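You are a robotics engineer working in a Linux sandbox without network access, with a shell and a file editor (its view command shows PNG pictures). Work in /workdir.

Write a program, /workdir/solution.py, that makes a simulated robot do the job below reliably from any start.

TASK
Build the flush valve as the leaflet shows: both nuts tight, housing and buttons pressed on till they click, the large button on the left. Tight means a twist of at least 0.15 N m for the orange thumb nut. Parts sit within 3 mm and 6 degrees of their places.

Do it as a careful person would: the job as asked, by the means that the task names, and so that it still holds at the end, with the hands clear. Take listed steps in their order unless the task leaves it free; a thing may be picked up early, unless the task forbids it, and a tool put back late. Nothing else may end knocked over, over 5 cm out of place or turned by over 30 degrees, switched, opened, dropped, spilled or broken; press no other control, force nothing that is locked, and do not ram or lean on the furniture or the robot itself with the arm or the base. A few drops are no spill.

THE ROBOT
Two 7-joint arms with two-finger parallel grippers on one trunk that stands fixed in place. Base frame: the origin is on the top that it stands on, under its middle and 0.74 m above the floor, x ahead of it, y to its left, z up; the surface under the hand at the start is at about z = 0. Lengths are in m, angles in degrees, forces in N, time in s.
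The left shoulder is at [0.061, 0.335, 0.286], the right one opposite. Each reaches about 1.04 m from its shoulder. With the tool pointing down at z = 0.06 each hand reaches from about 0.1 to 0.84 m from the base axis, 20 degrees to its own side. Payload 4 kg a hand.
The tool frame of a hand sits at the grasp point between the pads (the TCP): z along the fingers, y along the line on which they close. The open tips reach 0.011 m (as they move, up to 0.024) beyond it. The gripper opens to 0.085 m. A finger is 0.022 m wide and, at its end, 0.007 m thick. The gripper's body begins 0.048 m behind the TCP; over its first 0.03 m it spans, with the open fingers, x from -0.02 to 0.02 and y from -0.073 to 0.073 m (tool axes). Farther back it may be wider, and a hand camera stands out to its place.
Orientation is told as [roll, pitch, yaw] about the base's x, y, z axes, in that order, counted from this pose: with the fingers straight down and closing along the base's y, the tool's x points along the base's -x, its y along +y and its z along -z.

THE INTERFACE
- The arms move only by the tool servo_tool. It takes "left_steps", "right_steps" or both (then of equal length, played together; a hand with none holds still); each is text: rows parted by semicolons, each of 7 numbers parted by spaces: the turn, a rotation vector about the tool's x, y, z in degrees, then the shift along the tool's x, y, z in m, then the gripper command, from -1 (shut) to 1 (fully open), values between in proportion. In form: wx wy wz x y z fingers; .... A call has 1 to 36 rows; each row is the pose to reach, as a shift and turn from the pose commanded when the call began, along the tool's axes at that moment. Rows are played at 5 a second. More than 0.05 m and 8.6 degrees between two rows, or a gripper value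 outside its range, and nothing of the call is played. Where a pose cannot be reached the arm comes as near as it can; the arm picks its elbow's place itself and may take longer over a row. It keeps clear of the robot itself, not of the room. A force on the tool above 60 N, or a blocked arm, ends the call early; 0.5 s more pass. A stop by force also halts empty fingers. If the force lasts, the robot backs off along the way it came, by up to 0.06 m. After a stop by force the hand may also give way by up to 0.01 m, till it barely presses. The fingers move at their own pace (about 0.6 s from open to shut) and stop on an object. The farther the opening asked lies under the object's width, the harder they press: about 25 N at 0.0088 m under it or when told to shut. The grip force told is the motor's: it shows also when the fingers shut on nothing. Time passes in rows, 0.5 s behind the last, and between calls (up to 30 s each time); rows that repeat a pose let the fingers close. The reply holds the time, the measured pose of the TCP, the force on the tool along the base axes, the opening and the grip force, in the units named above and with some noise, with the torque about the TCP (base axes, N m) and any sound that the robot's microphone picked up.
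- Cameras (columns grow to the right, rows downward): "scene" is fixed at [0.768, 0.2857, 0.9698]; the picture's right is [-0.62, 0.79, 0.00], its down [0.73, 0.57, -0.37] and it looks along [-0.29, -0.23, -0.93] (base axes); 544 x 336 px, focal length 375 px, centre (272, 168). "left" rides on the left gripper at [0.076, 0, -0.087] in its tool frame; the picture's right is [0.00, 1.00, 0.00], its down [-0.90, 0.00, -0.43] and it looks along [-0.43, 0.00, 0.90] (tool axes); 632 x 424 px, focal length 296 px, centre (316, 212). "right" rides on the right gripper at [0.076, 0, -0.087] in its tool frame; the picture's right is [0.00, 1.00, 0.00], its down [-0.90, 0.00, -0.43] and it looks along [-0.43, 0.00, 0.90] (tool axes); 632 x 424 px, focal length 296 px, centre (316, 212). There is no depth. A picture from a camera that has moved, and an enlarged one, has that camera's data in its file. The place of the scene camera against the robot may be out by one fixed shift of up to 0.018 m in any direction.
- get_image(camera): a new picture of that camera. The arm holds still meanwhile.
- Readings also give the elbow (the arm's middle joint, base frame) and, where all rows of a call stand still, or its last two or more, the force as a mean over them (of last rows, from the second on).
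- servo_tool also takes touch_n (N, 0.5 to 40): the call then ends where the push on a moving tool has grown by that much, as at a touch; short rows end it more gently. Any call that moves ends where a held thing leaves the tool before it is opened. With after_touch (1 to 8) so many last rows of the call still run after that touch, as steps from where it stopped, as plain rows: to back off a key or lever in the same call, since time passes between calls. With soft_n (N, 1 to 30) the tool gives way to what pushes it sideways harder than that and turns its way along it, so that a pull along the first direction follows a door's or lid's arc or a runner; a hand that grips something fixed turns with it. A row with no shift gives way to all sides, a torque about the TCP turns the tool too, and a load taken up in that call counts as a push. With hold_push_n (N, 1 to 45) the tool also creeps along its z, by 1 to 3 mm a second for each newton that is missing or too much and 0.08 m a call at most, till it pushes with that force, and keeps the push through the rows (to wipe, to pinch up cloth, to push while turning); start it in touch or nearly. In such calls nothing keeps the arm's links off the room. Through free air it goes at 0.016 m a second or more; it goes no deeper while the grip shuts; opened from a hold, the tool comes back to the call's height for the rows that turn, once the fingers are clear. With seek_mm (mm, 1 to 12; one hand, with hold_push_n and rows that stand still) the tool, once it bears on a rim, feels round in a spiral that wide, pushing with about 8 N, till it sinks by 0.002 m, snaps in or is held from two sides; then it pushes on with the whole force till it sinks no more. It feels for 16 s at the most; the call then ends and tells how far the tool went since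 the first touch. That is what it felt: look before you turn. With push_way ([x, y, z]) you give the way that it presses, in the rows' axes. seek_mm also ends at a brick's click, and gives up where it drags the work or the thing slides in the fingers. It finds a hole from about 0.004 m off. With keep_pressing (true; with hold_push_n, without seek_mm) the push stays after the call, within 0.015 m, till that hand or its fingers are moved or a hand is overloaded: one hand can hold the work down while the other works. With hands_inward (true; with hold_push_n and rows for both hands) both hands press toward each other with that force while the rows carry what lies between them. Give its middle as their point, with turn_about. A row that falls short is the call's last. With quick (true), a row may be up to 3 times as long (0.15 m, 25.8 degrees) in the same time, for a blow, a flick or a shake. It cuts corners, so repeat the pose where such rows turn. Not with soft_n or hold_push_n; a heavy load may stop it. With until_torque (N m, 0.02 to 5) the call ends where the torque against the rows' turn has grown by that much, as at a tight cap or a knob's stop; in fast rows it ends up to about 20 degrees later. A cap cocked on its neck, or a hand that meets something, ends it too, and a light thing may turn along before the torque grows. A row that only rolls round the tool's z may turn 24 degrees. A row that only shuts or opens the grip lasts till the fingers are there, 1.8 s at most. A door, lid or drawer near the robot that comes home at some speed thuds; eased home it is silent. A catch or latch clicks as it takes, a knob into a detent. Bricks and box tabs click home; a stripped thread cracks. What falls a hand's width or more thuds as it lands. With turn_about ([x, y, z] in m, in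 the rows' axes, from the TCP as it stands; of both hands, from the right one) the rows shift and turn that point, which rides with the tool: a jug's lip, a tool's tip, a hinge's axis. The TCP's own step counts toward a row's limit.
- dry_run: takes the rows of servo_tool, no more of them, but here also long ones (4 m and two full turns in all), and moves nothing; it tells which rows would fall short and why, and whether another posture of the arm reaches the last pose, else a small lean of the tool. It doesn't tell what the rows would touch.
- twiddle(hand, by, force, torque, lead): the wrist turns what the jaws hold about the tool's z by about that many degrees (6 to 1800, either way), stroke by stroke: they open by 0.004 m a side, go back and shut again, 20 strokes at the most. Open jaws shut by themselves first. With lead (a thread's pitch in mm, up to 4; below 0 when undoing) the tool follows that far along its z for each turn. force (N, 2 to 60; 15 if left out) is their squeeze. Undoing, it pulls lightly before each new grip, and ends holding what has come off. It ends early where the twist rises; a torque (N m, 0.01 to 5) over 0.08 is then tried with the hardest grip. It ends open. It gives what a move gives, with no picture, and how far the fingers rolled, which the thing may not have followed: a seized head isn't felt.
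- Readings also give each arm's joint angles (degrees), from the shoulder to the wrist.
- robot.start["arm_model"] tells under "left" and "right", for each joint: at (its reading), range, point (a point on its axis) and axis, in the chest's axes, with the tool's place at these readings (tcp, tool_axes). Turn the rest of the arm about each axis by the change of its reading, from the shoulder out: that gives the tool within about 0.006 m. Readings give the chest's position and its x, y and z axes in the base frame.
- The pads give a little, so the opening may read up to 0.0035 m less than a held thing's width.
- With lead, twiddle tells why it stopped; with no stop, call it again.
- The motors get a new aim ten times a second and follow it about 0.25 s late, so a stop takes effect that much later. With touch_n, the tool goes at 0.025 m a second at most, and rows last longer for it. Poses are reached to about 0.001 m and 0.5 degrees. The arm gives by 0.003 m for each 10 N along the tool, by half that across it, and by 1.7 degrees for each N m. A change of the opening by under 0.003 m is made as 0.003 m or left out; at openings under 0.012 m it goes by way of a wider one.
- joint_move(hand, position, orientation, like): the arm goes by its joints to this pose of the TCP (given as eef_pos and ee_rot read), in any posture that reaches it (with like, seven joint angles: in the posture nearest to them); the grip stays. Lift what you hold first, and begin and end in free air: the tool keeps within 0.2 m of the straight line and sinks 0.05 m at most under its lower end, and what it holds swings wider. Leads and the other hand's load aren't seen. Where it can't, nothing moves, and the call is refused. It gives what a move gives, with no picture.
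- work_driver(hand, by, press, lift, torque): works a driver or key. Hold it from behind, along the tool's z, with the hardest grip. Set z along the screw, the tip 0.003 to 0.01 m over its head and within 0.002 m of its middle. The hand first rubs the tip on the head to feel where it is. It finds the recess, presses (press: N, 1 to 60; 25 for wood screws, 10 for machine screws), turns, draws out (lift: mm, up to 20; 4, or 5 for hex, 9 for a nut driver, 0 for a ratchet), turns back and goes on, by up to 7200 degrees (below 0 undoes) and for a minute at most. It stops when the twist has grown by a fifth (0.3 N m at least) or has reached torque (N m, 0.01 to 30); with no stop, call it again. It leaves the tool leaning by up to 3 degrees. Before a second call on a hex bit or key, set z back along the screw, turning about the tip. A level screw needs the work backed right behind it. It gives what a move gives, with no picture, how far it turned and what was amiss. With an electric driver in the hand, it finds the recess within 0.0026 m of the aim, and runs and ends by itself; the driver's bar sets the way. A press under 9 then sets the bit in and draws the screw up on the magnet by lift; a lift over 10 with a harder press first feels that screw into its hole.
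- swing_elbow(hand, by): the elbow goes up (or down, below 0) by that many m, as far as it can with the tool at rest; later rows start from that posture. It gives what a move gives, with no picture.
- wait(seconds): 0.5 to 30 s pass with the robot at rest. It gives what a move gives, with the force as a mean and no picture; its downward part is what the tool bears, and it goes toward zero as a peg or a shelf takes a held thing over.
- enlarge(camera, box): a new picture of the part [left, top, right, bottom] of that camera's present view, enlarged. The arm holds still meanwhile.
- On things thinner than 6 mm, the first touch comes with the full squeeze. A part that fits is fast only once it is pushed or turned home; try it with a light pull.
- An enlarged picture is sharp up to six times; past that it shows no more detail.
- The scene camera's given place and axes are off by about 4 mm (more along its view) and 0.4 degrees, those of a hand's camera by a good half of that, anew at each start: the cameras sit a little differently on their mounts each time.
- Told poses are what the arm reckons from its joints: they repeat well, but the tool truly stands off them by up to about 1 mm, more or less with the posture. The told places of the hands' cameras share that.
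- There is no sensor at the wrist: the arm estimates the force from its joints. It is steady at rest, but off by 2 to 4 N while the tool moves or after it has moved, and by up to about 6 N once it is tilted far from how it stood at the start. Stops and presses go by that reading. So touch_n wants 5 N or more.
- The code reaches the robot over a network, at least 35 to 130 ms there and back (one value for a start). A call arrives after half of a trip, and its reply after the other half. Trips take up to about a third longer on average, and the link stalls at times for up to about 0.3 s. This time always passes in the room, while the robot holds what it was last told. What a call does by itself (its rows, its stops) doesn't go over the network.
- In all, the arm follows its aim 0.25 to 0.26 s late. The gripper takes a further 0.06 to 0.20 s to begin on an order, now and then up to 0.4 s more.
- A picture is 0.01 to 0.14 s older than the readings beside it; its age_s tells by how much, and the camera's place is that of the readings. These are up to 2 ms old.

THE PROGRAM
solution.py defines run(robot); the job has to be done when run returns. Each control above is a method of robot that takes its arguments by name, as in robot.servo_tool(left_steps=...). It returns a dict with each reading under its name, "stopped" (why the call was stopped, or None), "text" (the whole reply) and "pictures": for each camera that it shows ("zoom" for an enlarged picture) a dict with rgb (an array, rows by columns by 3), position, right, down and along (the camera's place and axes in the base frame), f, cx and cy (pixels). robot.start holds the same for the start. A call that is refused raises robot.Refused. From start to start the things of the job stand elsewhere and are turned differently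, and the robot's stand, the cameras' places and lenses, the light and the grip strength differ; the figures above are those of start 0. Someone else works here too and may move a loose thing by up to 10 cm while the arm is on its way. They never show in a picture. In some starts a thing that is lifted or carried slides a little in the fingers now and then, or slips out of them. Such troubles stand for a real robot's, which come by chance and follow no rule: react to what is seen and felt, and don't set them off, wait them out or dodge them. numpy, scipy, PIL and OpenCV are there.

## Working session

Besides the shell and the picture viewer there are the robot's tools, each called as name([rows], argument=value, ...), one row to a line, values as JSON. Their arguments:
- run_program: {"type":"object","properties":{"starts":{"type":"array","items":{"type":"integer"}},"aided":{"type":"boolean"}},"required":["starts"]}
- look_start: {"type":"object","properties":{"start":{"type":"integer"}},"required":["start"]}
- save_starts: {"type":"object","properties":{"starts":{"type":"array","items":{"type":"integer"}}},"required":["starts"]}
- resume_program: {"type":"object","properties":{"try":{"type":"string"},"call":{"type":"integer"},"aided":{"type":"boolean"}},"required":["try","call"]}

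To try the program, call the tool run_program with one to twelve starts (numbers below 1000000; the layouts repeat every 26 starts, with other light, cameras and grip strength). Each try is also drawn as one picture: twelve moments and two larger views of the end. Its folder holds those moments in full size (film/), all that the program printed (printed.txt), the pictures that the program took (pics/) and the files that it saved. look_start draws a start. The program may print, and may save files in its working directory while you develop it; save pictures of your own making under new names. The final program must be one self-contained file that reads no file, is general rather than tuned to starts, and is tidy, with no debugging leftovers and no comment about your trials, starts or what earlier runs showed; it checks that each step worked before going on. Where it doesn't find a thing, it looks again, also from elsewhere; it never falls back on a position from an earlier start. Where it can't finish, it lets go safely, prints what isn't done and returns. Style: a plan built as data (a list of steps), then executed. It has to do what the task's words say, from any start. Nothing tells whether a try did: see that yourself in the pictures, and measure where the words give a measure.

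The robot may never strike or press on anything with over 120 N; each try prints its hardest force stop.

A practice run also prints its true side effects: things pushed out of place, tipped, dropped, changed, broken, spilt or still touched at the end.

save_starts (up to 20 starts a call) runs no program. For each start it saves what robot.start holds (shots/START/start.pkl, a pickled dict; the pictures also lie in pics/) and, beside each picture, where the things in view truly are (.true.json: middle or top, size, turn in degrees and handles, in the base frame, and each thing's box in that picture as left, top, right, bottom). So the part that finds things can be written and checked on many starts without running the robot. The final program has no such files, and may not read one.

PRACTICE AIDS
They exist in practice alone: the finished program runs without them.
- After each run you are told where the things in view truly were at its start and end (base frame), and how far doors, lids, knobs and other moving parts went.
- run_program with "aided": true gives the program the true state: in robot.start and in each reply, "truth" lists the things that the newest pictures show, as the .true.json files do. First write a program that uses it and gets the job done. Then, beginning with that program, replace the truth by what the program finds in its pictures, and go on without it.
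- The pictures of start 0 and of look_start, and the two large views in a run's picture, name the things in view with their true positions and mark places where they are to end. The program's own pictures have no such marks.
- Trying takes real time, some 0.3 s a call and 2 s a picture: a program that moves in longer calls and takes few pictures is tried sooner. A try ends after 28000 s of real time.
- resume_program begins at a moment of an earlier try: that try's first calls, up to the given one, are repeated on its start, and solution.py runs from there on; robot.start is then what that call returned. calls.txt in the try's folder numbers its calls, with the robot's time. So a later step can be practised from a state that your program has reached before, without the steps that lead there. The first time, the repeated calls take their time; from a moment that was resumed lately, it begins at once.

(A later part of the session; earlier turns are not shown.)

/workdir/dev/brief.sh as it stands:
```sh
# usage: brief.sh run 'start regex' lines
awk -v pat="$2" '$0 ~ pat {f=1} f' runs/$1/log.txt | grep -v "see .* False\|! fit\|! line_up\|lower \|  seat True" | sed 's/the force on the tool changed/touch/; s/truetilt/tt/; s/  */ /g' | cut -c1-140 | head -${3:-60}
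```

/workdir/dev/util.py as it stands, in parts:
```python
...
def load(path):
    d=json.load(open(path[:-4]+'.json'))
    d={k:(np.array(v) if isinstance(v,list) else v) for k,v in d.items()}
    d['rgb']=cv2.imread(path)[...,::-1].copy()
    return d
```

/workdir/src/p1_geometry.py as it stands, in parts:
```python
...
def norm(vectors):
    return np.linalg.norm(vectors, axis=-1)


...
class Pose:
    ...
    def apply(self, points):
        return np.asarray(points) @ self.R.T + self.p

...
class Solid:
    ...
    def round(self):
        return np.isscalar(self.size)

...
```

```bash
cd /workdir; sh dev/brief.sh 032_start97 "DROP thumb" 400 | grep -v "see .*0\.[345]. at" | grep -v "see \|best " | head -150
```

```text
745 #511 DROP thumb nut [475. 200.9 202.3]
749 #516 seat False 0.10 [417.7 11.2 10. ] 104.08
749 #516 seat False 0.03 [480.7 251.2 10. ] -0.00
749 #516 seat False 0.06 [ 392.2 -123.8 10. ] 68.38
760 #525 examine thumb nut NONE for [459.8 121.6 182. ]
760 #525 inspect thumb nut None
781 #534 examine thumb nut at [500.7 181.8 22.9] tilt 88.6 err [ 3.3 -1.3 -0.9] tt 90 for [475.3 200.8 18. ]
781 #534 chose [479.6 190. 36. ] room 337/41 yaw 159 tilt 47 lean 42 gap 4.1
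804 #539 ! take_hold ShortFall('the left arm did not get where it was sent: it fell short')
809 #543 seat False 0.10 [417.8 11.6 10. ] 104.08
809 #543 seat False 0.04 [480.8 251.6 10. ] 180.00
809 #543 seat False 0.05 [381.8 281.6 10. ] 90.00
819 #552 examine thumb nut NONE for [459.7 121.2 182. ]
819 #552 inspect thumb nut None
840 #561 examine thumb nut at [500.6 182.2 22.7] tilt 88.0 err [ 3.1 -0.8 -1.1] tt 90 for [493.3 185.7 23.1]
840 #561 chose [479.6 190.5 36.1] room 333/39 yaw 159 tilt 46 lean 42 gap 4.8
864 #566 ! take_hold ShortFall('the left arm did not get where it was sent: it fell short')
870 #570 seat False 0.11 [417.7 12.7 10. ] 104.08
870 #570 seat False 0.03 [480.7 251.2 10. ] 180.00
870 #570 seat False 0.05 [381.7 281.2 10. ] 90.00
880 #579 examine thumb nut NONE for [459.5 121.5 182. ]
880 #579 inspect thumb nut None
900 #588 examine thumb nut at [500.3 182.4 21.6] tilt 87.9 err [ 2.8 -0.8 -2.1] tt 90 for [493.2 185.5 22.9]
900 #588 chose [491.1 191.7 42.1] room 100/-144 yaw 160 tilt 23 lean 90 gap 7.5
926 #597 servo_tool 10 [492. 190.6 42.1] F [0.7 0.4 1.7] 
928 #600 grip thumb nut yaw 159 [-11.8 -3.1 -21.1]
930 #603 load thumb nut moved [-0.3 -0.1 -0.6] 89.9 true [ 3.3 0.3 -0.1] 90 w 26.0
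943 #608 servo_tool 6 [549.7 219.7 44.1] F [ 1.3 -0.2 2.8] touch 
943 #608 LAID at [549.7 219.7 44.1]
955 #620 examine thumb nut at [549.2 206.4 22.5] tilt 90.9 err [-0.9 -3.6 -0.6] tt 90 for [549.8 215.6 22.4]
955 #620 chose [550.3 229.4 37.9] room 99/-306 yaw 90 tilt 49 lean 42 gap 11.2
982 #629 servo_tool 10 [551.2 229.3 38.1] F [0.6 2.1 2.5] 
984 #632 grip thumb nut yaw 89 [ -3.5 -1. -27.6]
987 #635 load thumb nut moved [-0.4 0.2 0. ] 41.9 true [1.5 0.5 3.3] 90 w 26.4
1002 #641 servo_tool 6 [549.3 280.8 35.2] F [1. 1. 2.6] touch 
1003 #642 servo_tool 6 [549.4 280.5 35.2] F [1.8 0.9 1.9] touch 
1004 #643 servo_tool 6 [549.5 280.5 35.2] F [1.8 1.6 2.1] touch 
1004 #643 LAID at [549.5 280.5 35.2]
1019 #655 examine thumb nut at [548.7 265.5 25.3] tilt 179.7 err [-0.3 0.5 -0.7] tt 180 for [549.7 265. 20. ]
1019 #655 chose [551.7 275.6 35.9] room 47/-358 yaw 74 tilt 48 lean 132 gap 13.5
1041 #664 servo_tool 10 [551.9 275.3 36. ] F [1.8 2.3 2.7] 
1043 #667 grip thumb nut yaw 74 [ 1.1 0. -15.2]
1046 #670 load thumb nut moved [-0.6 0. 0. ] 132.3 true [-1.4 -0.3 0.7] 180 w 26.8
1059 #675 servo_tool 6 [578.8 269.6 35.4] F [ 1.5 -1.1 1.5] touch 
1059 #675 LAID at [578.8 269.6 35.4]
1073 #688 examine thumb nut at [580.1 278.5 22.6] tilt 91.1 err [-0.9 0.5 -1.5] tt 90 for [578.8 287.9 24.1]
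1073 #688 chose [580.2 301.5 35.6] room 85/-367 yaw 90 tilt 49 lean 42 gap 6.2
1095 #697 servo_tool 10 [581. 301.5 36. ] F [1.4 2. 1.7] 
1098 #700 grip thumb nut yaw 89 [ -5.1 -0.1 -26.4]
1100 #703 load thumb nut moved [0.1 0. 0.2] 41.6 true [-0.4 0.5 -0. ] 90 w 26.4
1115 #709 servo_tool 6 [548.7 279.2 35.3] F [0.2 2. 2.5] touch 
1116 #710 servo_tool 6 [548.6 279.2 35.3] F [-0.1 2.1 2. ] touch 
1118 #711 servo_tool 6 [548.7 279.2 35.3] F [0.7 2.2 2.1] touch 
1118 #711 LAID at [548.7 279.2 35.3]
1132 #723 examine thumb nut at [547.8 266.3 10. ] tilt 0.6 err [-0.1 0.3 0. ] tt 0 for [548.7 265.4 20.3]
1132 #723 chose [547.9 266.3 37.1] room 110/-111 yaw 180 tilt 0 lean 0 gap 24.6
1154 #732 servo_tool 10 [548.5 266.3 37.2] F [ 1. -0.2 0.3] 
1157 #735 grip thumb nut yaw 180 [ 0.5 -0.1 -27.6]
1159 #738 load thumb nut moved [ 0. -0.1 -0.1] 0.4 true [-0.4 0.3 1.2] 2 w 26.4
1166 #746 load thumb nut moved [ 0.3 -0.3 -0.1] 0.5 true [ 0.2 -0.2 0.7] 2 w 26.4
1169 #748 lined yaw 180 [460. 121.3] off [-0.1 0. ]
1170 #749 servo_tool 7 [460.3 121. 209. ] F [0.7 0.3 3.8] 
1171 #750 servo_tool 6 [460.3 121. 209. ] F [ 2.4 -0.2 1. ] touch 
1235 #751 twiddle left 1800 15 0.28 1.25 [460.3 121.8 205.5] F [ 2. -1.1 1.4] {'fingers rolled': 960.0, 'strokes': 6} 
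1307 #753 twiddle left 1800 15 0.28 1.25 [460.7 121.3 202.8] F [ 1.7 -0.6 -0.1] {'fingers rolled': 900.0, 'strokes': 6} 
1359 #755 twiddle left 1800 15 0.28 1.25 [460.2 121.7 199.5] F [ 1.6 -0.2 1.6] the twist at the wrist rose to {'fingers rolled': 450.0, 'str
1370 #766 inspect thumb nut [ 0.5 0.1 -0.6 0.6 -0.5 0. ]
1370 #766 DONE thumb nut
1370 #766 chose [474.7 262.5 37.1] room 125/-67 yaw 180 tilt 0 lean 0 gap 28.5
1380 #775 servo_tool 10 [475.6 262.4 37.2] F [ 2.9 -0.4 1.8] 
1382 #778 grip thumb nut yaw 180 [ 0.6 0.2 -27.4]
1384 #781 load thumb nut moved [-0.3 -0.1 -0.5] 0.1 true [-0.6 0.4 -0.1] 0 w 26.8
1387 #783 servo_tool [436.5 153.1 238.2] F [ 1.3 -0.3 0.4] {'heard': 'thud'} 
1387 #783 DROP thumb nut [436.5 153.1 238.2]
1412 #803 examine thumb nut at [451.6 203.7 8.6] tilt 0.9 err [-0.5 -0.2 -1.4] tt 0 for [451.7 203.9 18. ]
1412 #803 HUNTED thumb nut at [451.6 203.7 8.6] tilt 0.9 err [-0.5 -0.2 -1.4] tt 0
1412 #803 chose [451.5 203.8 37.1] room 126/-11 yaw 270 tilt 0 lean 0 gap 13.3
1436 #812 servo_tool 10 [452. 204.4 36.6] F [ 0.2 -1.3 0.2] 
1439 #815 grip thumb nut yaw -90 [ -0.4 -0.3 -27.3]
1441 #818 load thumb nut moved [-0. -0.2 0. ] 0.1 true [ 1. -0.5 0.4] 3 w 27.1
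1454 #823 servo_tool 6 [490.8 214.6 36.6] F [ 1.2 -0.8 1.9] touch 
1454 #823 LAID at [490.8 214.6 36.6]
1467 #835 examine thumb nut at [490.3 215. 10. ] tilt 0.8 err [-0.6 0.1 -0. ] tt 0 for [490.7 215.1 17.3]
1467 #835 chose [490.4 215.1 37.1] room 120/-41 yaw 202 tilt 0 lean 0 gap 19.4
1486 #844 servo_tool 10 [490.3 214.2 37. ] F [0.7 0.4 1.1] 
1488 #847 grip thumb nut yaw -158 [ -1.1 -0.7 -27.2]
1490 #850 load thumb nut moved [ 0.4 -0.3 2.7] 0.0 true [ 1. -0.1 2.9] 2 w 26.8
1502 #855 servo_tool 6 [490.1 215.5 35.1] F [2.4 0. 2.5] touch 
1502 #855 LAID at [490.1 215.5 35.1]
1514 #867 examine thumb nut at [489.4 215.5 10.4] tilt 0.9 err [-0.5 0.5 0.4] tt 0 for [489.7 216.3 18.6]
1514 #867 chose [489.5 215.5 37.1] room 121/-41 yaw 202 tilt 0 lean 0 gap 18.8
1533 #876 servo_tool 10 [489.7 215.6 37.2] F [1.7 0. 1.6] 
1536 #879 grip thumb nut yaw -158 [ -0.3 0.1 -27.1]
1538 #882 load thumb nut moved [-0.2 -0.1 -0.4] 0.1 true [ 0.6 0.5 -0.2] 0 w 26.4
1551 #888 servo_tool 6 [490.6 214.9 37. ] F [1.1 0.8 1.7] touch 
1551 #888 LAID at [490.6 214.9 37. ]
1564 #900 examine thumb nut at [489.9 214.9 9.9] tilt 1.2 err [-0.9 0.8 -0.1] tt 0 for [490.5 215.5 17.5]
1564 #900 chose [490.1 214.8 37.1] room 121/-40 yaw 202 tilt 0 lean 0 gap 19.0
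1585 #909 servo_tool 10 [490.4 214.3 37.3] F [ 1.7 -0.3 1.4] 
1588 #912 grip thumb nut yaw -158 [ -0.6 -0.5 -27.4]
1590 #915 load thumb nut moved [ 0.4 -0.1 0. ] 0.2 true [0.6 0.8 0.3] 3 w 27.1
1601 #920 servo_tool 6 [490. 215.5 36.7] F [1.4 0.4 4.7] 
1601 #920 LAID at [490. 215.5 36.7]
1614 #932 examine thumb nut at [489.2 215.9 10.2] tilt 1.1 err [-0.7 0.9 0.2] tt 0 for [489.9 215.9 17.3]
1614 #932 chose [489.3 215.9 37.1] room 121/-41 yaw 202 tilt 0 lean 0 gap 18.7
1638 #941 servo_tool 10 [488.9 215.7 36.8] F [0.4 0.4 1.7] 
1641 #944 grip thumb nut yaw -158 [ -1.1 0.1 -27.1]
1643 #947 load thumb nut moved [ 0.5 -0.1 0.4] 0.3 true [0.5 0.5 0.9] 1 w 26.8
1655 #952 servo_tool 6 [490.1 215. 36. ] F [0.4 0. 1.2] touch 
1655 #952 LAID at [490.1 215. 36. ]
1668 #964 examine thumb nut at [489. 216. 10.] tilt 1.2 err [-0.9 -0.1 -0. ] tt 0 for [490. 215.7 17.3]
1668 #964 chose [489.1 215.9 37.1] room 121/-41 yaw 202 tilt 0 lean 0 gap 18.5
1691 #973 servo_tool 10 [489.7 216. 36.7] F [ 0.7 -1. 0.9] 
1694 #976 grip thumb nut yaw -158 [ -0.5 -0.5 -27.2]
1696 #979 load thumb nut moved [ 0.7 -0.6 0.5] 0.1 true [1. 0.2 0.7] 3 w 26.8
1710 #984 servo_tool 6 [490.1 215.5 37. ] F [1.8 1.2 0.8] touch 
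1710 #984 LAID at [490.1 215.5 37. ]
1723 #996 examine thumb nut at [490.2 214.8 9.5] tilt 0.9 err [-0.9 -0.1 -0.5] tt 0 for [489.6 215.4 18.3]
1723 #996 chose [490.1 214.9 37.1] room 120/-40 yaw 202 tilt 0 lean 0 gap 19.1
1746 #1005 servo_tool 10 [490.6 215.5 36.9] F [ 1.9 -1. -0.3] 
1748 #1008 grip thumb nut yaw -157 [ 0.2 0.1 -27. ]
1750 #1011 load thumb nut moved [ 0.6 -0.5 0.7] 0.0 true [ 0.2 -0.2 1.8] 1 w 26.4
1764 #1017 servo_tool 6 [491.5 216.3 35.2] F [ 2.5 -1.7 2.7] 
1764 #1017 LAID at [491.5 216.3 35.2]
1777 #1029 examine thumb nut at [490.6 215.9 10.2] tilt 1.3 err [-0.2 -0.1 0.2] tt 0 for [491. 215.5 16.9]
1777 #1029 chose [490.8 215.9 37.1] room 120/-41 yaw 202 tilt 0 lean 0 gap 20.1
1800 #1038 servo_tool 10 [490.7 215.8 37. ] F [ 2.5 -0.8 1.2] 
1803 #1041 grip thumb nut yaw -157 [ -0.8 0.3 -27.2]
1805 #1044 load thumb nut moved [ 0.6 -0.2 0.5] 0.1 true [1.4 0.4 1.1] 2 w 27.1
1818 #1050 servo_tool 6 [491. 215.5 36. ] F [ 1.4 -0.4 1.8] touch 
1818 #1050 LAID at [491. 215.5 36. ]
1832 #1062 examine thumb nut at [489.8 215.8 10. ] tilt 0.9 err [-0.1 0.8 0. ] tt 0 for [490.8 215.6 17.3]
1832 #1062 chose [489.9 215.8 37.1] room 121/-41 yaw 202 tilt 0 lean 0 gap 19.2
1855 #1071 servo_tool 10 [490.7 215.2 37.4] F [1.2 0.2 0.8] 
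1857 #1074 grip thumb nut yaw -158 [ -0.1 -0.7 -27. ]
1859 #1077 load thumb nut moved [ 0.7 -0.1 0.7] 0.3 true [0.8 0. 2.5] 2 w 27.1
1872 #1082 servo_tool 6 [489.9 216.2 35.1] F [1.1 1. 0.7] touch 
1872 #1082 LAID at [489.9 216.2 35.1]
1885 #1094 examine thumb nut at [489.4 216.7 9.8] tilt 1.3 err [-0.5 0.6 -0.2] tt 0 for [489.9 215.8 16.8]
1885 #1094 chose [489.5 216.6 37.1] room 121/-41 yaw 202 tilt 0 lean 0 gap 19.2
1908 #1103 servo_tool 10 [489.7 216.2 36.5] F [ 2.1 -0.9 -0.4] 
1910 #1106 grip thumb nut yaw -157 [ -0.6 -0.4 -26.9]
1912 #1109 load thumb nut moved [-0.1 -0.2 -0. ] 0.0 true [0.9 0.5 0.9] 1 w 26.4
1925 #1115 servo_tool 6 [490.3 215.6 36.3] F [ 1.4 -1. 1.2] touch 
1925 #1115 LAID at [490.3 215.6 36.3]
1937 #1127 examine thumb nut at [489.5 216.1 10.2] tilt 1.2 err [-0.3 0.1 0.2] tt 0 for [490. 216.2 17.4]
1937 #1127 chose [489.7 216.1 37.1] room 121/-41 yaw 202 tilt 0 lean 0 gap 19.1
1957 #1136 servo_tool 10 [489.8 216. 37.1] F [2. 0.1 0.8] 
1960 #1139 grip thumb nut yaw -158 [ -0.6 -0. -27.5]
1962 #1142 load thumb nut moved [ 0.4 -0.5 0. ] 0.1 true [ 1.3 -0.1 0.2] 0 w 26.4
```

```bash
cd /workdir; ls runs/032_start97 runs/032_start97/film; cat dev/x_reach.py | head -40; python3 - <<'E'
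import pickle,numpy as np
np.set_printoptions(precision=3,suppress=True)
s=pickle.load(open('shots/0/start.pkl','rb'))
for k,v in s['arm_model']['left'].items(): print(k,np.array(v))
for k,v in s['arm_model']['right'].items(): print(k,np.array(v))
E
```

```text
runs/032_start97:
all.txt
calls.txt
film
film.png
log.txt
pics
printed.txt
rec.pkl
solution.py

runs/032_start97/film:
00_0s.png
01_62s.png
02_110s.png
03_174s.png
04_271s.png
05_433s.png
06_642s.png
07_918s.png
08_1148s.png
09_1450s.png
10_1694s.png
11_2079s.png

def run(robot):
    job = Job(robot); h = job.right; job.call_on(h); out = open('reach.txt', 'w')
    print({k: [j['range'] for j in v] if isinstance(v, list) else type(v) for k, v in robot.start['arm_model'].items()}, file=out)
    print(str(robot.start['arm_model']['right'])[:1500], file=out)
    h.travel(upright((500, -200, 265), 180))
    for z in (40, 150, 235, 265, 300, 350):
        for y in (-450, -250, -50, 100):
            row = []
            for x in range(520, 801, 40):
                g = upright((x, y, z), 180)
                t = robot.dry_run(**h.rows(h.path(g, 100, 40)))['text']
                row.append('ok' if 'every row' in t else t[t.find('short by') + 9:][:22].replace(' m and ', '/').split(' deg')[0])
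            print(z, y, row, file=out, flush=True)
    for g in ((624, -175, 300), (624, -335, 300), (660, -255, 265), (700, -100, 265)):
        try: h.move(upright(g, 180))
        except Setback as e: print(e, file=out)
        r = robot.wait(seconds=0.5)
        print(g, h.pose.p, h.pose.tilt, r['right_joint angles'], file=out, flush=True)
        h.move(upright((500, -200, 265), 180))
at [  14.09   30.43   47.35   82.19  -22.47   77.13 -145.7 ]
range [[-175.  175.]
 [-126.  126.]
 [-175.  175.]
 [   2.  145.]
 [-175.  175.]
 [-117.  117.]
 [-175.  175.]]
point [[ 0.06   0.33  -0.128]
 [ 0.061  0.335  0.   ]
 [ 0.166  0.316  0.181]
 [ 0.272  0.284  0.36 ]
 [ 0.443  0.394  0.312]
 [ 0.529  0.452  0.288]
 [ 0.529  0.452  0.121]]
axis [[ 0.     0.    -1.   ]
 [ 0.243  0.97   0.   ]
 [ 0.491 -0.123  0.862]
 [-0.45   0.811  0.372]
 [ 0.805  0.549 -0.223]
 [-0.563  0.826 -0.   ]
 [ 0.    -0.    -1.   ]]
slides [False False False False False False False]
tcp [ 0.529  0.452 -0.021]
tool_axes [[-1.  0.  0.]
 [ 0.  1. -0.]
 [ 0. -0. -1.]]
at [ 26.98  12.88 -16.    83.85   3.51  83.75 137.  ]
range [[-175.  175.]
 [-126.  126.]
 [-175.  175.]
 [   2.  145.]
 [-175.  175.]
 [-117.  117.]
 [-175.  175.]]
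point [[ 0.06  -0.33  -0.128]
 [ 0.062 -0.335  0.   ]
 [ 0.107 -0.319  0.205]
 [ 0.145 -0.293  0.411]
 [ 0.292 -0.147  0.388]
 [ 0.369 -0.075  0.377]
 [ 0.369 -0.075  0.209]]
axis [[ 0.     0.     1.   ]
 [-0.454  0.891  0.   ]
 [-0.199 -0.101 -0.975]
 [-0.675  0.735  0.061]
 [-0.727 -0.678  0.109]
 [-0.682  0.732  0.001]
 [ 0.    -0.001  1.   ]]
slides [False False False False False False False]
tcp [ 0.369 -0.075  0.067]
tool_axes [[-1.     0.     0.   ]
 [ 0.     1.     0.001]
 [-0.     0.001 -1.   ]]
```

View /workdir/runs/032_start97/film.png

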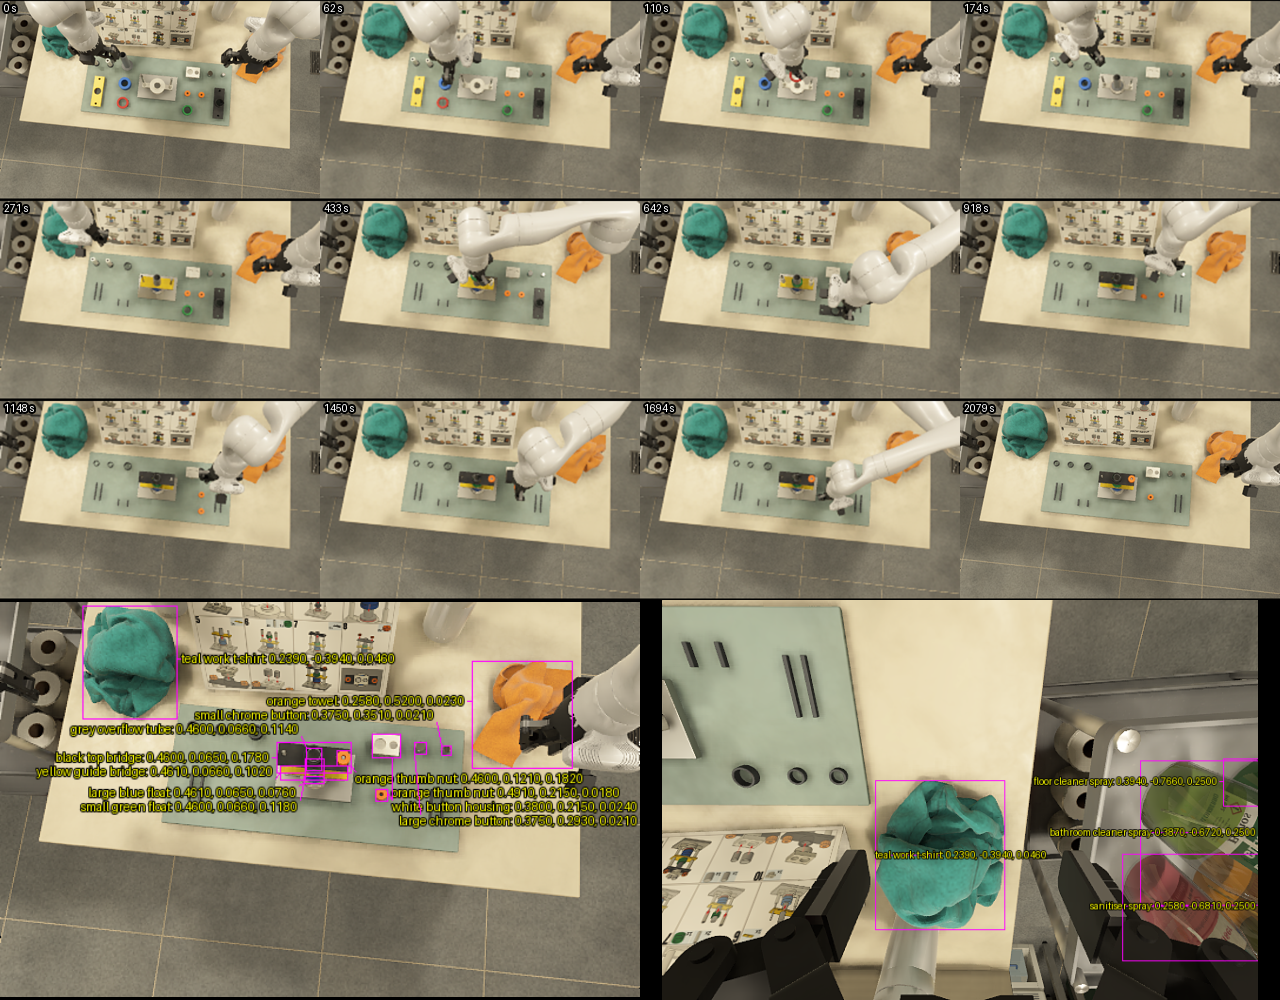

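```bash
cd /workdir; grep right runs/032_start97/all.txt | awk '$1<=366' | tail -4; awk '$1>=535 && $1<=540' runs/032_start97/all.txt; awk '$1>=850 && $1<=853' runs/032_start97/all.txt; echo; grep right runs/032_start95/all.txt | tail -3
```

```text
305 right -0.00000 0.00000 -0.00000 -0.00000 0.00000 -0.00000 1.00000 [404.6 128.2 265.1] [  0.3  -0.2 172.3] F [-2.4  0.4  2.6] w 84.8  
307 right 0.10388 0.10938 -37.56855 0.08287 -0.02081 -0.00010 1.00000 [488.8 137.7 264. ] [  -0.2   -0.2 -150. ] F [-2.1  0.5  1.4] w 84.8  
308 right -0.00000 0.00000 -0.00000 -0.00000 0.00000 -0.00000 1.00000 [489.9 137.9 264.8] [  -0.2    0.  -150.2] F [-1.9  0.1  2.2] w 84.8  
310 right -0.07569 0.05946 29.94993 -0.31270 0.46363 -0.07574 1.00000 [ 450.3 -420.2  341.3] [ -0.1   0.1 180. ] F [-1.2  0.7  2.8] w 84.8  
535 left 0.01113 0.02333 51.12940 -0.07415 -0.03636 0.00006 0.01176 [422.5 212.4 264.6] [  0.1   0.1 158.5] F [1.3 0.9 1.6] w 43.7  
536 left -0.00000 0.00000 -0.00000 -0.00000 0.00000 -0.00000 0.01176 [422.8 212.1 264.7] [  0.2   0.  158.7] F [1.4 0.7 1.4] w 43.7  
538 left 0.15751 46.59344 -0.18679 0.03022 -0.00083 -0.00014 0.01176 [450.7 202.  265.3] [ -0.1  46.4 159.1] F [2.4 1.  0.4] w 43.7  
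539 left -0.05462 0.05305 0.02805 -0.14515 0.00003 0.13755 0.01176 [451.  202.1 240.6] [ -0.1  46.5 159.1] F [2.6 2.  2.3] w 43.7  
540 left -0.00000 0.00000 0.00000 -0.00000 -0.00000 -0.07150 0.01176 [401.9 221.  289.1] [ -0.1  46.5 159.1] F [0.7 1.3 1.4] w 43.7  
851 left 0.00000 -0.00000 -0.00000 -0.00023 0.00006 -0.17267 -1.00000 [489.7 214.6 235.4] [   0.1   -0.1 -157.6] F [ 0.9  0.3 -0.1] w 26.8  
852 left 0.05468 0.07350 22.47503 -0.17669 0.14923 0.00046 -1.00000 [394.8  28.7 235.3] [   0.6    0.3 -177.8] F [1.8 0.3 0. ] w 26.8  
853 left 0.70381 0.21695 -87.80051 0.10274 -0.18197 -0.00107 -1.00000 [490.8 216.  235.9] [ -0.1   0.2 -89.9] F [ 0.5  0.1 -0.1] w 26.8  

879 right -0.00000 0.00000 -0.00000 0.00000 0.00000 -0.04097 0.45882 [298.6 -10.5  74. ] [  15.4    4.2 -105.1] F [ 0.3  0.6 -0.5] w 62.4  
880 right -0.00000 0.00000 0.00000 0.01399 0.05059 -0.18365 0.45882 [298.5 -10.8 265.3] [  15.4    4.4 -105.1] F [ 0.   2.6 -0.2] w 62.4  
881 right 10.35891 -13.64549 73.81522 -0.34931 0.27062 -0.03031 0.45882 [ 450.5 -419.1  341.4] [   0.2   -0.1 -180. ] F [-0.5  2.6  1.2] w 62.4  
```

```bash
cd /workdir; cat > dev/x_post.py <<'E'

def run(robot):
    np.set_printoptions(precision=1, suppress=True, linewidth=200)
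    out = open('post.txt', 'w')
    r = robot.wait(seconds=0.5)
    print(robot.start.keys(), file=out)
    def show(tag, r):
        print(tag, np.array(r['left_eef_pos'])*1e3, r['left_ee_rot'], r['left_joint angles'], np.array(r['left_elbow'])*1e3, r['stopped'], file=out, flush=True)
    show('start', r)
    rows = ';'.join(f"0 0 {-90*k/12:.4f} {0.01492*k/12:.5f} {0.35083*k/12:.5f} 0 -1" for k in range(1, 13))
    print(robot.dry_run(left_steps=rows)['text'], file=out)
    r = robot.servo_tool(left_steps=rows); show('moved', r); print(r['text'], file=out)
    r = robot.swing_elbow(hand='left', by=0.3); show('swing', r); print(r['text'], file=out)
    r = robot.servo_tool(left_steps='0 0 0 -0.03 0 0 -1; 0 0 0 -0.06 0 0 -1'); show('moved', r); print(r['text'], file=out)
E
cat src/p[1-6]_*.py dev/x_post.py > solution.py
```

```text
(no output)
```

resume_program(try="032_start97", call=365, aided=true)

```text
start 97: the program ran to its end; ended at 480 s after 5 calls; force stops 0; side effects: fv top is still touched; picture: runs/033_start97/film.png
truly, at the start (base frame, m): red valve seal middle [0.545, -0.08, 0.022], turned 90.0 degrees; grey overflow tube middle [0.375, -0.08, 0.085], turned 90.0 degrees; large blue float middle [0.46, -0.08, 0.025], turned 90.0 degrees; small green float middle [0.55, 0.205, 0.022], turned 90.0 degrees; yellow guide bridge middle [0.505, -0.197, 0.022], turned 180.0 degrees; black top bridge middle [0.505, 0.34, 0.03], turned -180.0 degrees; white spacer sleeve middle [0.375, -0.16, 0.04], turned 90.0 degrees; white spacer sleeve middle [0.375, -0.225, 0.04], turned 90.0 degrees; orange thumb nut middle [0.475, 0.2, 0.018], turned 90.0 degrees; orange thumb nut middle [0.475, 0.262, 0.018], turned 90.0 degrees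; white button housing middle [0.38, 0.215, 0.024], turned 90.0 degrees; large chrome button middle [0.375, 0.293, 0.021], turned 90.0 degrees; small chrome button middle [0.375, 0.351, 0.021], turned 90.0 degrees; valve seat middle [0.46, 0.065, 0.099], turned 90.0 degrees; flush valve kit board middle [0.46, 0.065, 0.012], turned 90.0 degrees; valve leaflet middle [0.172, -0.007, 0.133], turned 93.0 degrees
truly, at the end (base frame, m): red valve seal middle [0.459, 0.065, 0.054], turned 60.0 degrees; large blue float middle [0.461, 0.065, 0.076], turned 91.0 degrees; small green float middle [0.46, 0.066, 0.118], turned 37.0 degrees; black top bridge middle [0.518, 0.05, 0.23], turned -105.0 degrees; orange thumb nut middle [0.475, 0.2, 0.018], turned 90.0 degrees; orange thumb nut middle [0.475, 0.262, 0.018], turned 90.0 degrees; white button housing middle [0.38, 0.215, 0.024], turned 90.0 degrees; large chrome button middle [0.375, 0.293, 0.021], turned 90.0 degrees; small chrome button middle [0.375, 0.351, 0.021], turned 90.0 degrees; valve seat middle [0.46, 0.065, 0.099], turned 90.0 degrees; flush valve kit board middle [0.46, 0.065, 0.012], turned 90.0 degrees; bathroom cleaner spray middle [0.387, -0.672, 0.25], turned -8.0 degrees; sanitiser spray middle [0.258, -0.681, 0.25], turned -5.0 degrees; teal work t-shirt middle [0.239, -0.394, 0.046], its own corners (two of the hem, then the upper outer ends) [[0.196, -0.492, 0.002], [0.215, -0.46, 0.001], [0.279, -0.49, 0.031], [0.264, -0.49, 0.004]], the middle of its top edge [0.261, -0.335, 0.079], 12% lying open; floor cleaner spray middle [0.394, -0.766, 0.25], turned -5.0 degrees; valve leaflet middle [0.172, -0.007, 0.133], turned 93.0 degrees
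```

```bash
cd /workdir; cut -c1-900 runs/033_start97/post.txt
```

```text
dict_keys(['stopped', 'text', 'time', 'left_eef_pos', 'left_ee_rot', 'left_wrist_force', 'left_wrist_torque', 'left_grip_width', 'left_grasp_force', 'left_joint angles', 'left_elbow', 'right_eef_pos', 'right_ee_rot', 'right_wrist_force', 'right_wrist_torque', 'right_grip_width', 'right_grasp_force', 'right_joint angles', 'right_elbow', "left joints allow a turn about the tool's z of", 'chest position', 'chest axes', 'truth', 'pictures', 'arm_model'])
start [505.2 339.7 235.1] [0.1, 0.1, 179.9] [131.8, -52.7, 88.5, 94.0, 52.6, 88.7, -45.8] [289.1 569.  546. ] None
left hand would fall short: row 10, 11, 12 (row 10: joint 1 at its end (1 is at the shoulder); short by 0.003 m and 0.0 degrees; another posture of the arm reaches the last pose)
moved [518.7  50.6 235.1] [0.2, -0.3, -105.3] [175.2, -57.5, 95.1, 74.5, 57.4, 93.7, -144.2] [410.9 346.9 517. ] None
time: 478.1
left_eef_pos: [0.5187, 0.0506, 0.2351]
left_ee_rot: [0.2, -0.3, -105.3]
left_wrist_force: [0.7, 0.6, 0.5]
left_wrist_torque: [-0.12, 0.08, -0.02]
left_grip_width: 0.0439
left_grasp_force: 21.7
left_joint angles: [175.2, -57.5, 95.1, 74.5, 57.4, 93.7, -144.2]
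left_elbow: [0.4109, 0.3469, 0.517]
left hand out of reach, approached as far as the arm can: row 10 (row 10: joint 1 at its end (1 is at the shoulder); short by 0.003 m and 0.0 degrees)
right_eef_pos: [0.4503, -0.4197, 0.3411]
right_ee_rot: [0.0, 0.1, -180.0]
right_wrist_force: [-2.1, 0.0, 0.7]
right_wrist_torque: [0.03, -0.31, 0.01]
right_grip_width: 0.0848
right_grasp_force: 0.1
right_joint angles: [3.2, 12.3, 20.9, 86.8, -4.4, 81.6, 17.9]
right_elbow: [0.1521, -0.3311, 0.6969]
left joints allow a turn about the tool's z of: [320.0, -30.0]
chest position: [-0.0001, 0.0, 0.2859]
chest axes: [[1.0, 0.0, 0.0], [0.0, 1.0, 0.0], [0.0, 0.0, 1.0]]
swing [518.4  50.9 234.9] [0.2, -0.3, -105.4] [175.2, -57.5, 95.2, 74.6, 57.4, 93.6, -144.0] [410.9 346.9 517. ] None
time: 478.9
left_eef_pos: [0.5184, 0.0509, 0.2349]
left_ee_rot: [0.2, -0.3, -105.4]
left_wrist_force: [0.0, 1.4, 1.1]
left_wrist_torque: [-0.24, -0.05, -0.07]
left_grip_width: 0.0439
left_grasp_force: 21.2
left_joint angles: [175.2, -57.5, 95.2, 74.6, 57.4, 93.6, -144.0]
left_elbow: [0.4109, 0.3469, 0.517]
left hand out of reach, approached as far as the arm can: row 1
right_eef_pos: [0.4503, -0.4198, 0.3411]
right_ee_rot: [0.0, 0.1, -180.0]
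right_wrist_force: [-2.2, 0.0, 0.8]
right_wrist_torque: [0.02, -0.31, 0.01]
right_grip_width: 0.0848
right_grasp_force: 0.1
right_joint angles: [3.2, 12.3, 20.9, 86.8, -4.4, 81.7, 17.9]
right_elbow: [0.1521, -0.3311, 0.6969]
chest position: [-0.0001, 0.0, 0.2859]
chest axes: [[1.0, 0.0, 0.0], [0.0, 1.0, 0.0], [0.0, 0.0, 1.0]]
moved [517.7  50.5 235.2] [0.2, -0.3, -105.4] [175.2, -58.3, 93.8, 74.6, 58.4, 94.5, -144.7] [413.9 348.1 512.8] None
time: 479.7
left_eef_pos: [0.5177, 0.0505, 0.2352]
left_ee_rot: [0.2, -0.3, -105.4]
left_wrist_force: [-0.3, 0.6, 0.4]
left_wrist_torque: [-0.1, -0.08, 0.01]
left_grip_width: 0.0439
left_grasp_force: 21.3
left_joint angles: [175.2, -58.3, 93.8, 74.6, 58.4, 94.5, -144.7]
left_elbow: [0.4139, 0.3481, 0.5128]
left hand out of reach, approached as far as the arm can: row 1 (row 1: joint 1 at its end (1 is at the shoulder); short by 0.029 m and 0.0 degrees)
right_eef_pos: [0.4503, -0.4198, 0.3412]
right_ee_rot: [0.0, 0.1, -180.0]
right_wrist_force: [-2.2, 0.1, 0.9]
right_wrist_torque: [0.02, -0.32, 0.01]
right_grip_width: 0.0848
right_grasp_force: 0.0
right_joint angles: [3.2, 12.3, 20.9, 86.8, -4.4, 81.6, 17.9]
right_elbow: [0.1521, -0.3311, 0.6969]
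left joints allow a turn about the tool's z of: [320.0, -30.0]
chest position: [-0.0001, 0.0, 0.2859]
chest axes: [[1.0, 0.0, 0.0], [0.0, 1.0, 0.0], [0.0, 0.0, 1.0]]
```

```bash
cd /workdir; python3 - <<'E'
import re,numpy as np
from scipy.spatial.transform import Rotation as R
for l in open('runs/032_start94/all.txt'):
    m=re.findall(r'\[([^\]]*)\]',l)
    if ' right ' not in l: continue
    p,e,F=[np.array(x.split(),float) for x in m[:3]]
    w=p+R.from_euler('xyz',e,degrees=True).apply([0,0,250])
    if min(p[1],w[1])<-460 or np.linalg.norm(F)>12 and p[2]>240: print(l.split()[0],p,e,F,w.round(),l.split('w ')[-1][:60].strip())
E
python3 - <<'E'
import json
for s in (0,1,2):
  for t in json.load(open(f'/workdir/shots/{s}/pics/000_scene.true.json')) if True else []:
    if isinstance(t,dict) and not any(k in t['name'] for k in ('seal','tube','float','bridge','sleeve','nut','button','seat')): print(s,t)
E
```

```text
947 [ 563.3 -283.1  134.9] [-11.   47.7 -98. ] [-2.1  0.9  0.2] [ 585. -469.  300.] 16.8
948 [ 563.9 -282.6  269.6] [-11.3  47.4 -98.3] [-1.5  1.  -0.7] [ 586. -468.  436.] 16.8
```

View /workdir/runs/032_start94/film.png

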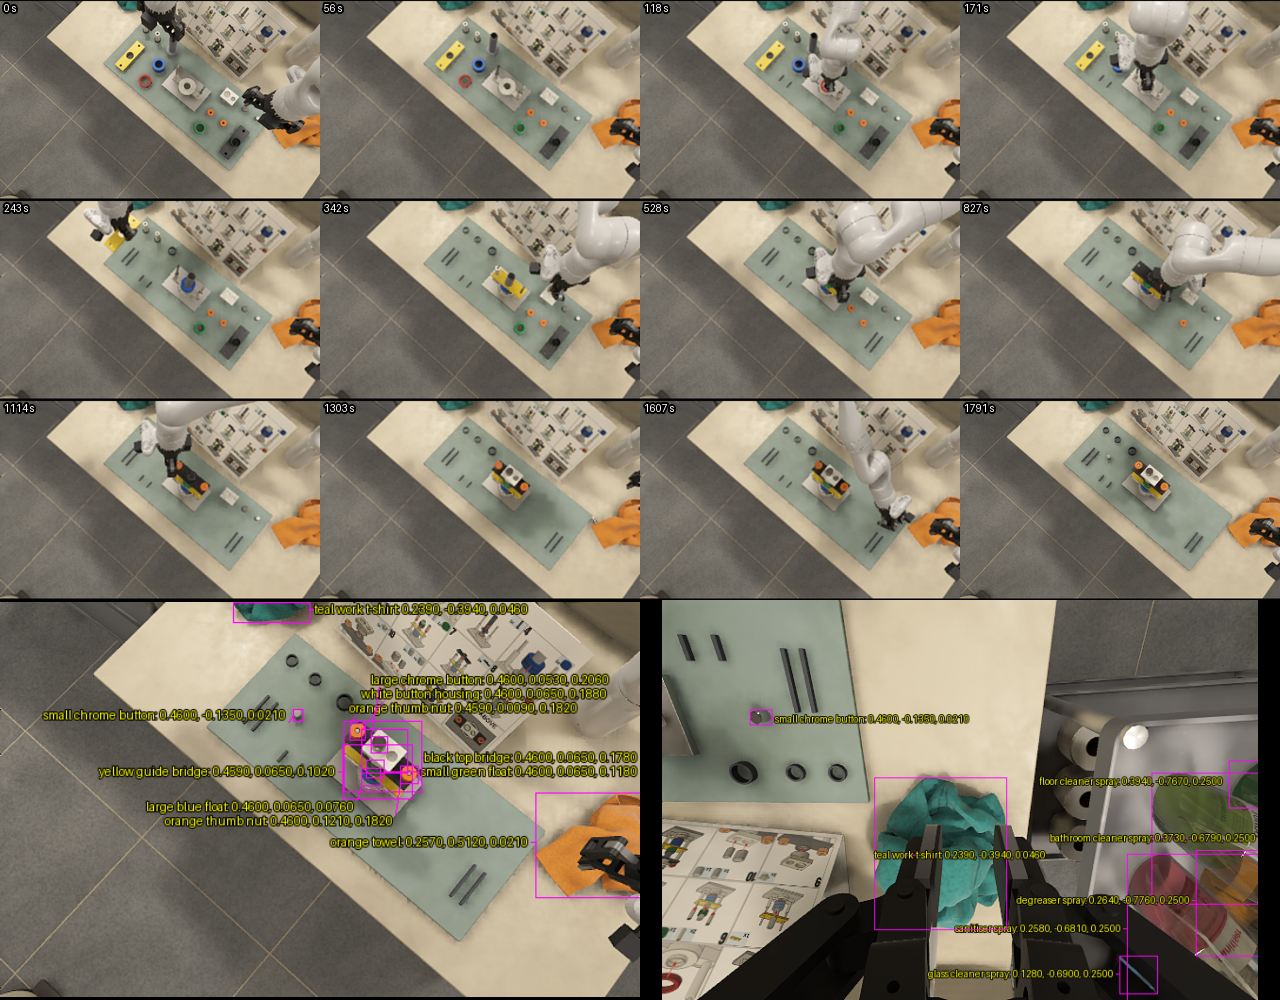

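```bash
cd /workdir; cat > dev/x_post.py <<'E'

def run(robot):
    np.set_printoptions(precision=1, suppress=True, linewidth=200)
    out = open('post.txt', 'w')
    def show(tag, r):
        print(tag, r['time'], np.array(r['left_eef_pos'])*1e3, r['left_ee_rot'], r['left_joint angles'], np.array(r['left_elbow'])*1e3, r['stopped'], r['left_grip_width'], file=out, flush=True)
    r = robot.servo_tool(left_steps=';'.join(f'0 0 0 0 0 {-0.03*k} -1' for k in range(1, 5))); show('up', r)
    try:
        r = robot.joint_move(hand='left', position=r['left_eef_pos'], orientation=r['left_ee_rot'], like=[0, 20, 0, 85, 0, 80, 0]); show('joint', r); print(r['text'], file=out)
    except robot.Refused as e: print('refused', e, file=out)
    try:
        r = robot.joint_move(hand='left', position=[0.52, 0.25, 0.36], orientation=[0, 0, 180], like=[0, 20, 0, 85, 0, 80, 0]); show('joint', r)
    except robot.Refused as e: print('refused', e, file=out)
    def go(dx, dy, dz, turn=0):
        n = 12
        r = robot.servo_tool(left_steps=';'.join(f'0 0 {-turn*k/n} {dx*k/n} {-dy*k/n} {-dz*k/n} -1' for k in range(1, n + 1))); show(f'go {dx} {dy} {dz}', r)
    for _ in range(4):
        go(-0.3, 0.05, -0.05); go(0.1, -0.25, 0); go(0.2, 0.2, 0.05)
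    r = robot.swing_elbow(hand='left', by=0.3); show('swing', r)
    r = robot.swing_elbow(hand='left', by=-0.1); show('swing down', r)
    go(0, 0, 0); go(0, 0, 0); go(0.02, 0, 0); go(-0.02, 0, 0)
    r = robot.swing_elbow(hand='left', by=0.3); show('swing', r)
E
cat src/p[1-6]_*.py dev/x_post.py > solution.py
```

```text
(no output)
```

resume_program(try="032_start97", call=365, aided=true)

```text
start 97: the program ran to its end; ended at 531 s after 22 calls; force stops 0; side effects: fv top is still touched; picture: runs/034_start97/film.png
truly, at the start (base frame, m): red valve seal middle [0.545, -0.08, 0.022], turned 90.0 degrees; grey overflow tube middle [0.375, -0.08, 0.085], turned 90.0 degrees; large blue float middle [0.46, -0.08, 0.025], turned 90.0 degrees; small green float middle [0.55, 0.205, 0.022], turned 90.0 degrees; yellow guide bridge middle [0.505, -0.197, 0.022], turned 180.0 degrees; black top bridge middle [0.505, 0.34, 0.03], turned -180.0 degrees; white spacer sleeve middle [0.375, -0.16, 0.04], turned 90.0 degrees; white spacer sleeve middle [0.375, -0.225, 0.04], turned 90.0 degrees; orange thumb nut middle [0.475, 0.2, 0.018], turned 90.0 degrees; orange thumb nut middle [0.475, 0.262, 0.018], turned 90.0 degrees; white button housing middle [0.38, 0.215, 0.024], turned 90.0 degrees; large chrome button middle [0.375, 0.293, 0.021], turned 90.0 degrees; small chrome button middle [0.375, 0.351, 0.021], turned 90.0 degrees; valve seat middle [0.46, 0.065, 0.099], turned 90.0 degrees; flush valve kit board middle [0.46, 0.065, 0.012], turned 90.0 degrees; valve leaflet middle [0.172, -0.007, 0.133], turned 93.0 degrees
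truly, at the end (base frame, m): grey overflow tube middle [0.46, 0.066, 0.114], turned 135.0 degrees; large blue float middle [0.461, 0.065, 0.076], turned 91.0 degrees; small green float middle [0.46, 0.066, 0.118], turned 37.0 degrees; yellow guide bridge middle [0.46, 0.065, 0.102], turned -90.0 degrees; black top bridge middle [0.504, 0.34, 0.35], turned 180.0 degrees; white spacer sleeve middle [0.46, 0.009, 0.136], turned -171.0 degrees; white spacer sleeve middle [0.461, 0.121, 0.136], turned 30.0 degrees; orange thumb nut middle [0.475, 0.2, 0.018], turned 90.0 degrees; orange thumb nut middle [0.475, 0.262, 0.018], turned 90.0 degrees; white button housing middle [0.38, 0.215, 0.024], turned 90.0 degrees; large chrome button middle [0.375, 0.293, 0.021], turned 90.0 degrees; small chrome button middle [0.375, 0.351, 0.021], turned 90.0 degrees; bathroom cleaner spray middle [0.387, -0.672, 0.25], turned -8.0 degrees; sanitiser spray middle [0.258, -0.681, 0.25], turned -5.0 degrees; teal work t-shirt middle [0.239, -0.394, 0.046], its own corners (two of the hem, then the upper outer ends) [[0.196, -0.492, 0.002], [0.215, -0.46, 0.001], [0.279, -0.49, 0.031], [0.264, -0.49, 0.004]], the middle of its top edge [0.261, -0.335, 0.079], 12% lying open; floor cleaner spray middle [0.394, -0.766, 0.25], turned -5.0 degrees
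```

```bash
cd /workdir; cut -c1-400 runs/034_start97/post.txt
```

```text
up 475.6 [504.7 339.5 355.2] [0.1, 0.1, 179.9] [133.5, -44.9, 83.9, 77.4, 46.1, 103.1, -38.6] [269. 535. 588.] None 0.0439
refused it found no way there; nothing moved
refused it found no way there; nothing moved
go -0.3 0.05 -0.05 478.7 [204.5 389.8 304.1] [0.2, 0.1, 179.9] [83.2, -49.6, 34.9, 123.8, 26.1, 98.9, -54.4] [ 29.1 647.2 561. ] None 0.0439
go 0.1 -0.25 0 481.8 [305.1 139.7 305.2] [-0.2, -0.1, 179.9] [124.9, -2.5, 86.6, 107.2, 2.8, 73.1, -39.1] [ 75.9 334.1 705.8] None 0.0439
go 0.2 0.2 0.05 484.8 [505.3 340.6 354.1] [0.0, -0.1, 179.9] [135.0, -31.3, 107.5, 77.1, 29.7, 92.3, -23.4] [220. 471. 649.] None 0.0439
go -0.3 0.05 -0.05 487.8 [204.8 390.6 303.9] [-0.1, 0.0, 179.9] [58.6, -37.5, 36.0, 123.9, 21.1, 88.1, -29.3] [-66.  550.1 621.9] None 0.0439
go 0.1 -0.25 0 490.7 [305.4 139.9 304.5] [-0.1, -0.1, 179.8] [66.9, 0.8, 30.0, 106.5, -0.3, 73.0, -36.6] [ 68.9 324.  707.1] None 0.0439
go 0.2 0.2 0.05 493.6 [505.2 340.3 354.7] [-0.1, -0.1, 179.8] [29.7, 21.7, 47.8, 76.8, -15.8, 88.4, 16.6] [202.9 257.  675. ] None 0.0439
go -0.3 0.05 -0.05 496.6 [205.3 389.9 304.6] [-0.1, 0.1, 179.8] [38.0, -29.8, 31.2, 123.7, 15.1, 82.6, -12.1] [-98.8 462.  653. ] None 0.0439
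go 0.1 -0.25 0 499.7 [304.8 140.5 304.5] [-0.1, -0.1, 179.8] [45.6, 1.1, 8.3, 106.0, -0.1, 73.0, -37.1] [ 70.  326.9 706.8] None 0.0439
go 0.2 0.2 0.05 502.6 [505.2 340.6 355.2] [0.0, 0.0, 179.9] [17.3, 19.0, 27.7, 76.2, -8.7, 86.9, 9.8] [195. 294. 683.] None 0.0439
go -0.3 0.05 -0.05 505.6 [204.4 390.7 304.9] [-0.1, 0.1, 179.9] [18.4, -25.2, 23.1, 123.5, 9.8, 80.0, 1.1] [-105.8  390.9  668. ] None 0.0439
go 0.1 -0.25 0 508.7 [305.1 139.6 304.4] [-0.1, -0.1, 179.8] [29.2, 1.7, -8.7, 105.5, 0.3, 73.0, -37.8] [ 72.  329.1 706. ] None 0.0439
go 0.2 0.2 0.05 511.7 [504.7 340.2 354.5] [0.0, -0.1, 179.9] [3.8, 18.1, 7.7, 75.9, -2.3, 86.2, 3.8] [192.  326.9 684.9] None 0.0439
swing 512.5 [504.5 340.  354.8] [-0.1, 0.0, 179.8] [3.9, 18.0, 7.7, 76.0, -2.3, 86.1, 3.8] [191.  327.1 686.1] None 0.0439
swing down 516.2 [504.6 340.  354.6] [-0.1, 0.0, 179.8] [44.1, 44.0, 99.5, 77.5, -45.2, 105.5, 44.0] [281.9 132.9 584. ] None 0.0439
go 0 0 0 519.1 [504.5 340.  354.8] [-0.1, 0.0, 179.8] [44.2, 43.9, 99.4, 77.5, -45.1, 105.4, 43.9] [281.  132.9 585. ] None 0.0439
go 0 0 0 522.1 [504.5 340.  354.8] [-0.1, 0.0, 179.8] [44.2, 43.9, 99.4, 77.5, -45.1, 105.4, 43.9] [281.  132.9 585. ] None 0.0439
go 0.02 0 0 525.0 [525.3 340.5 354.5] [-0.1, 0.0, 179.8] [41.0, 41.2, 90.6, 73.2, -42.4, 102.8, 38.4] [280.9 154.  598. ] None 0.0439
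go -0.02 0 0 528.0 [504.6 339.9 354.8] [-0.1, 0.1, 179.8] [44.6, 39.3, 92.5, 77.5, -40.2, 101.1, 39.5] [262.  148.  606.9] None 0.0439
swing 530.7 [504.7 339.9 355.1] [-0.1, 0.0, 179.8] [21.9, 19.5, 34.6, 76.6, -10.9, 87.2, 11.9] [195.9 282.  680.9] None 0.0439
```

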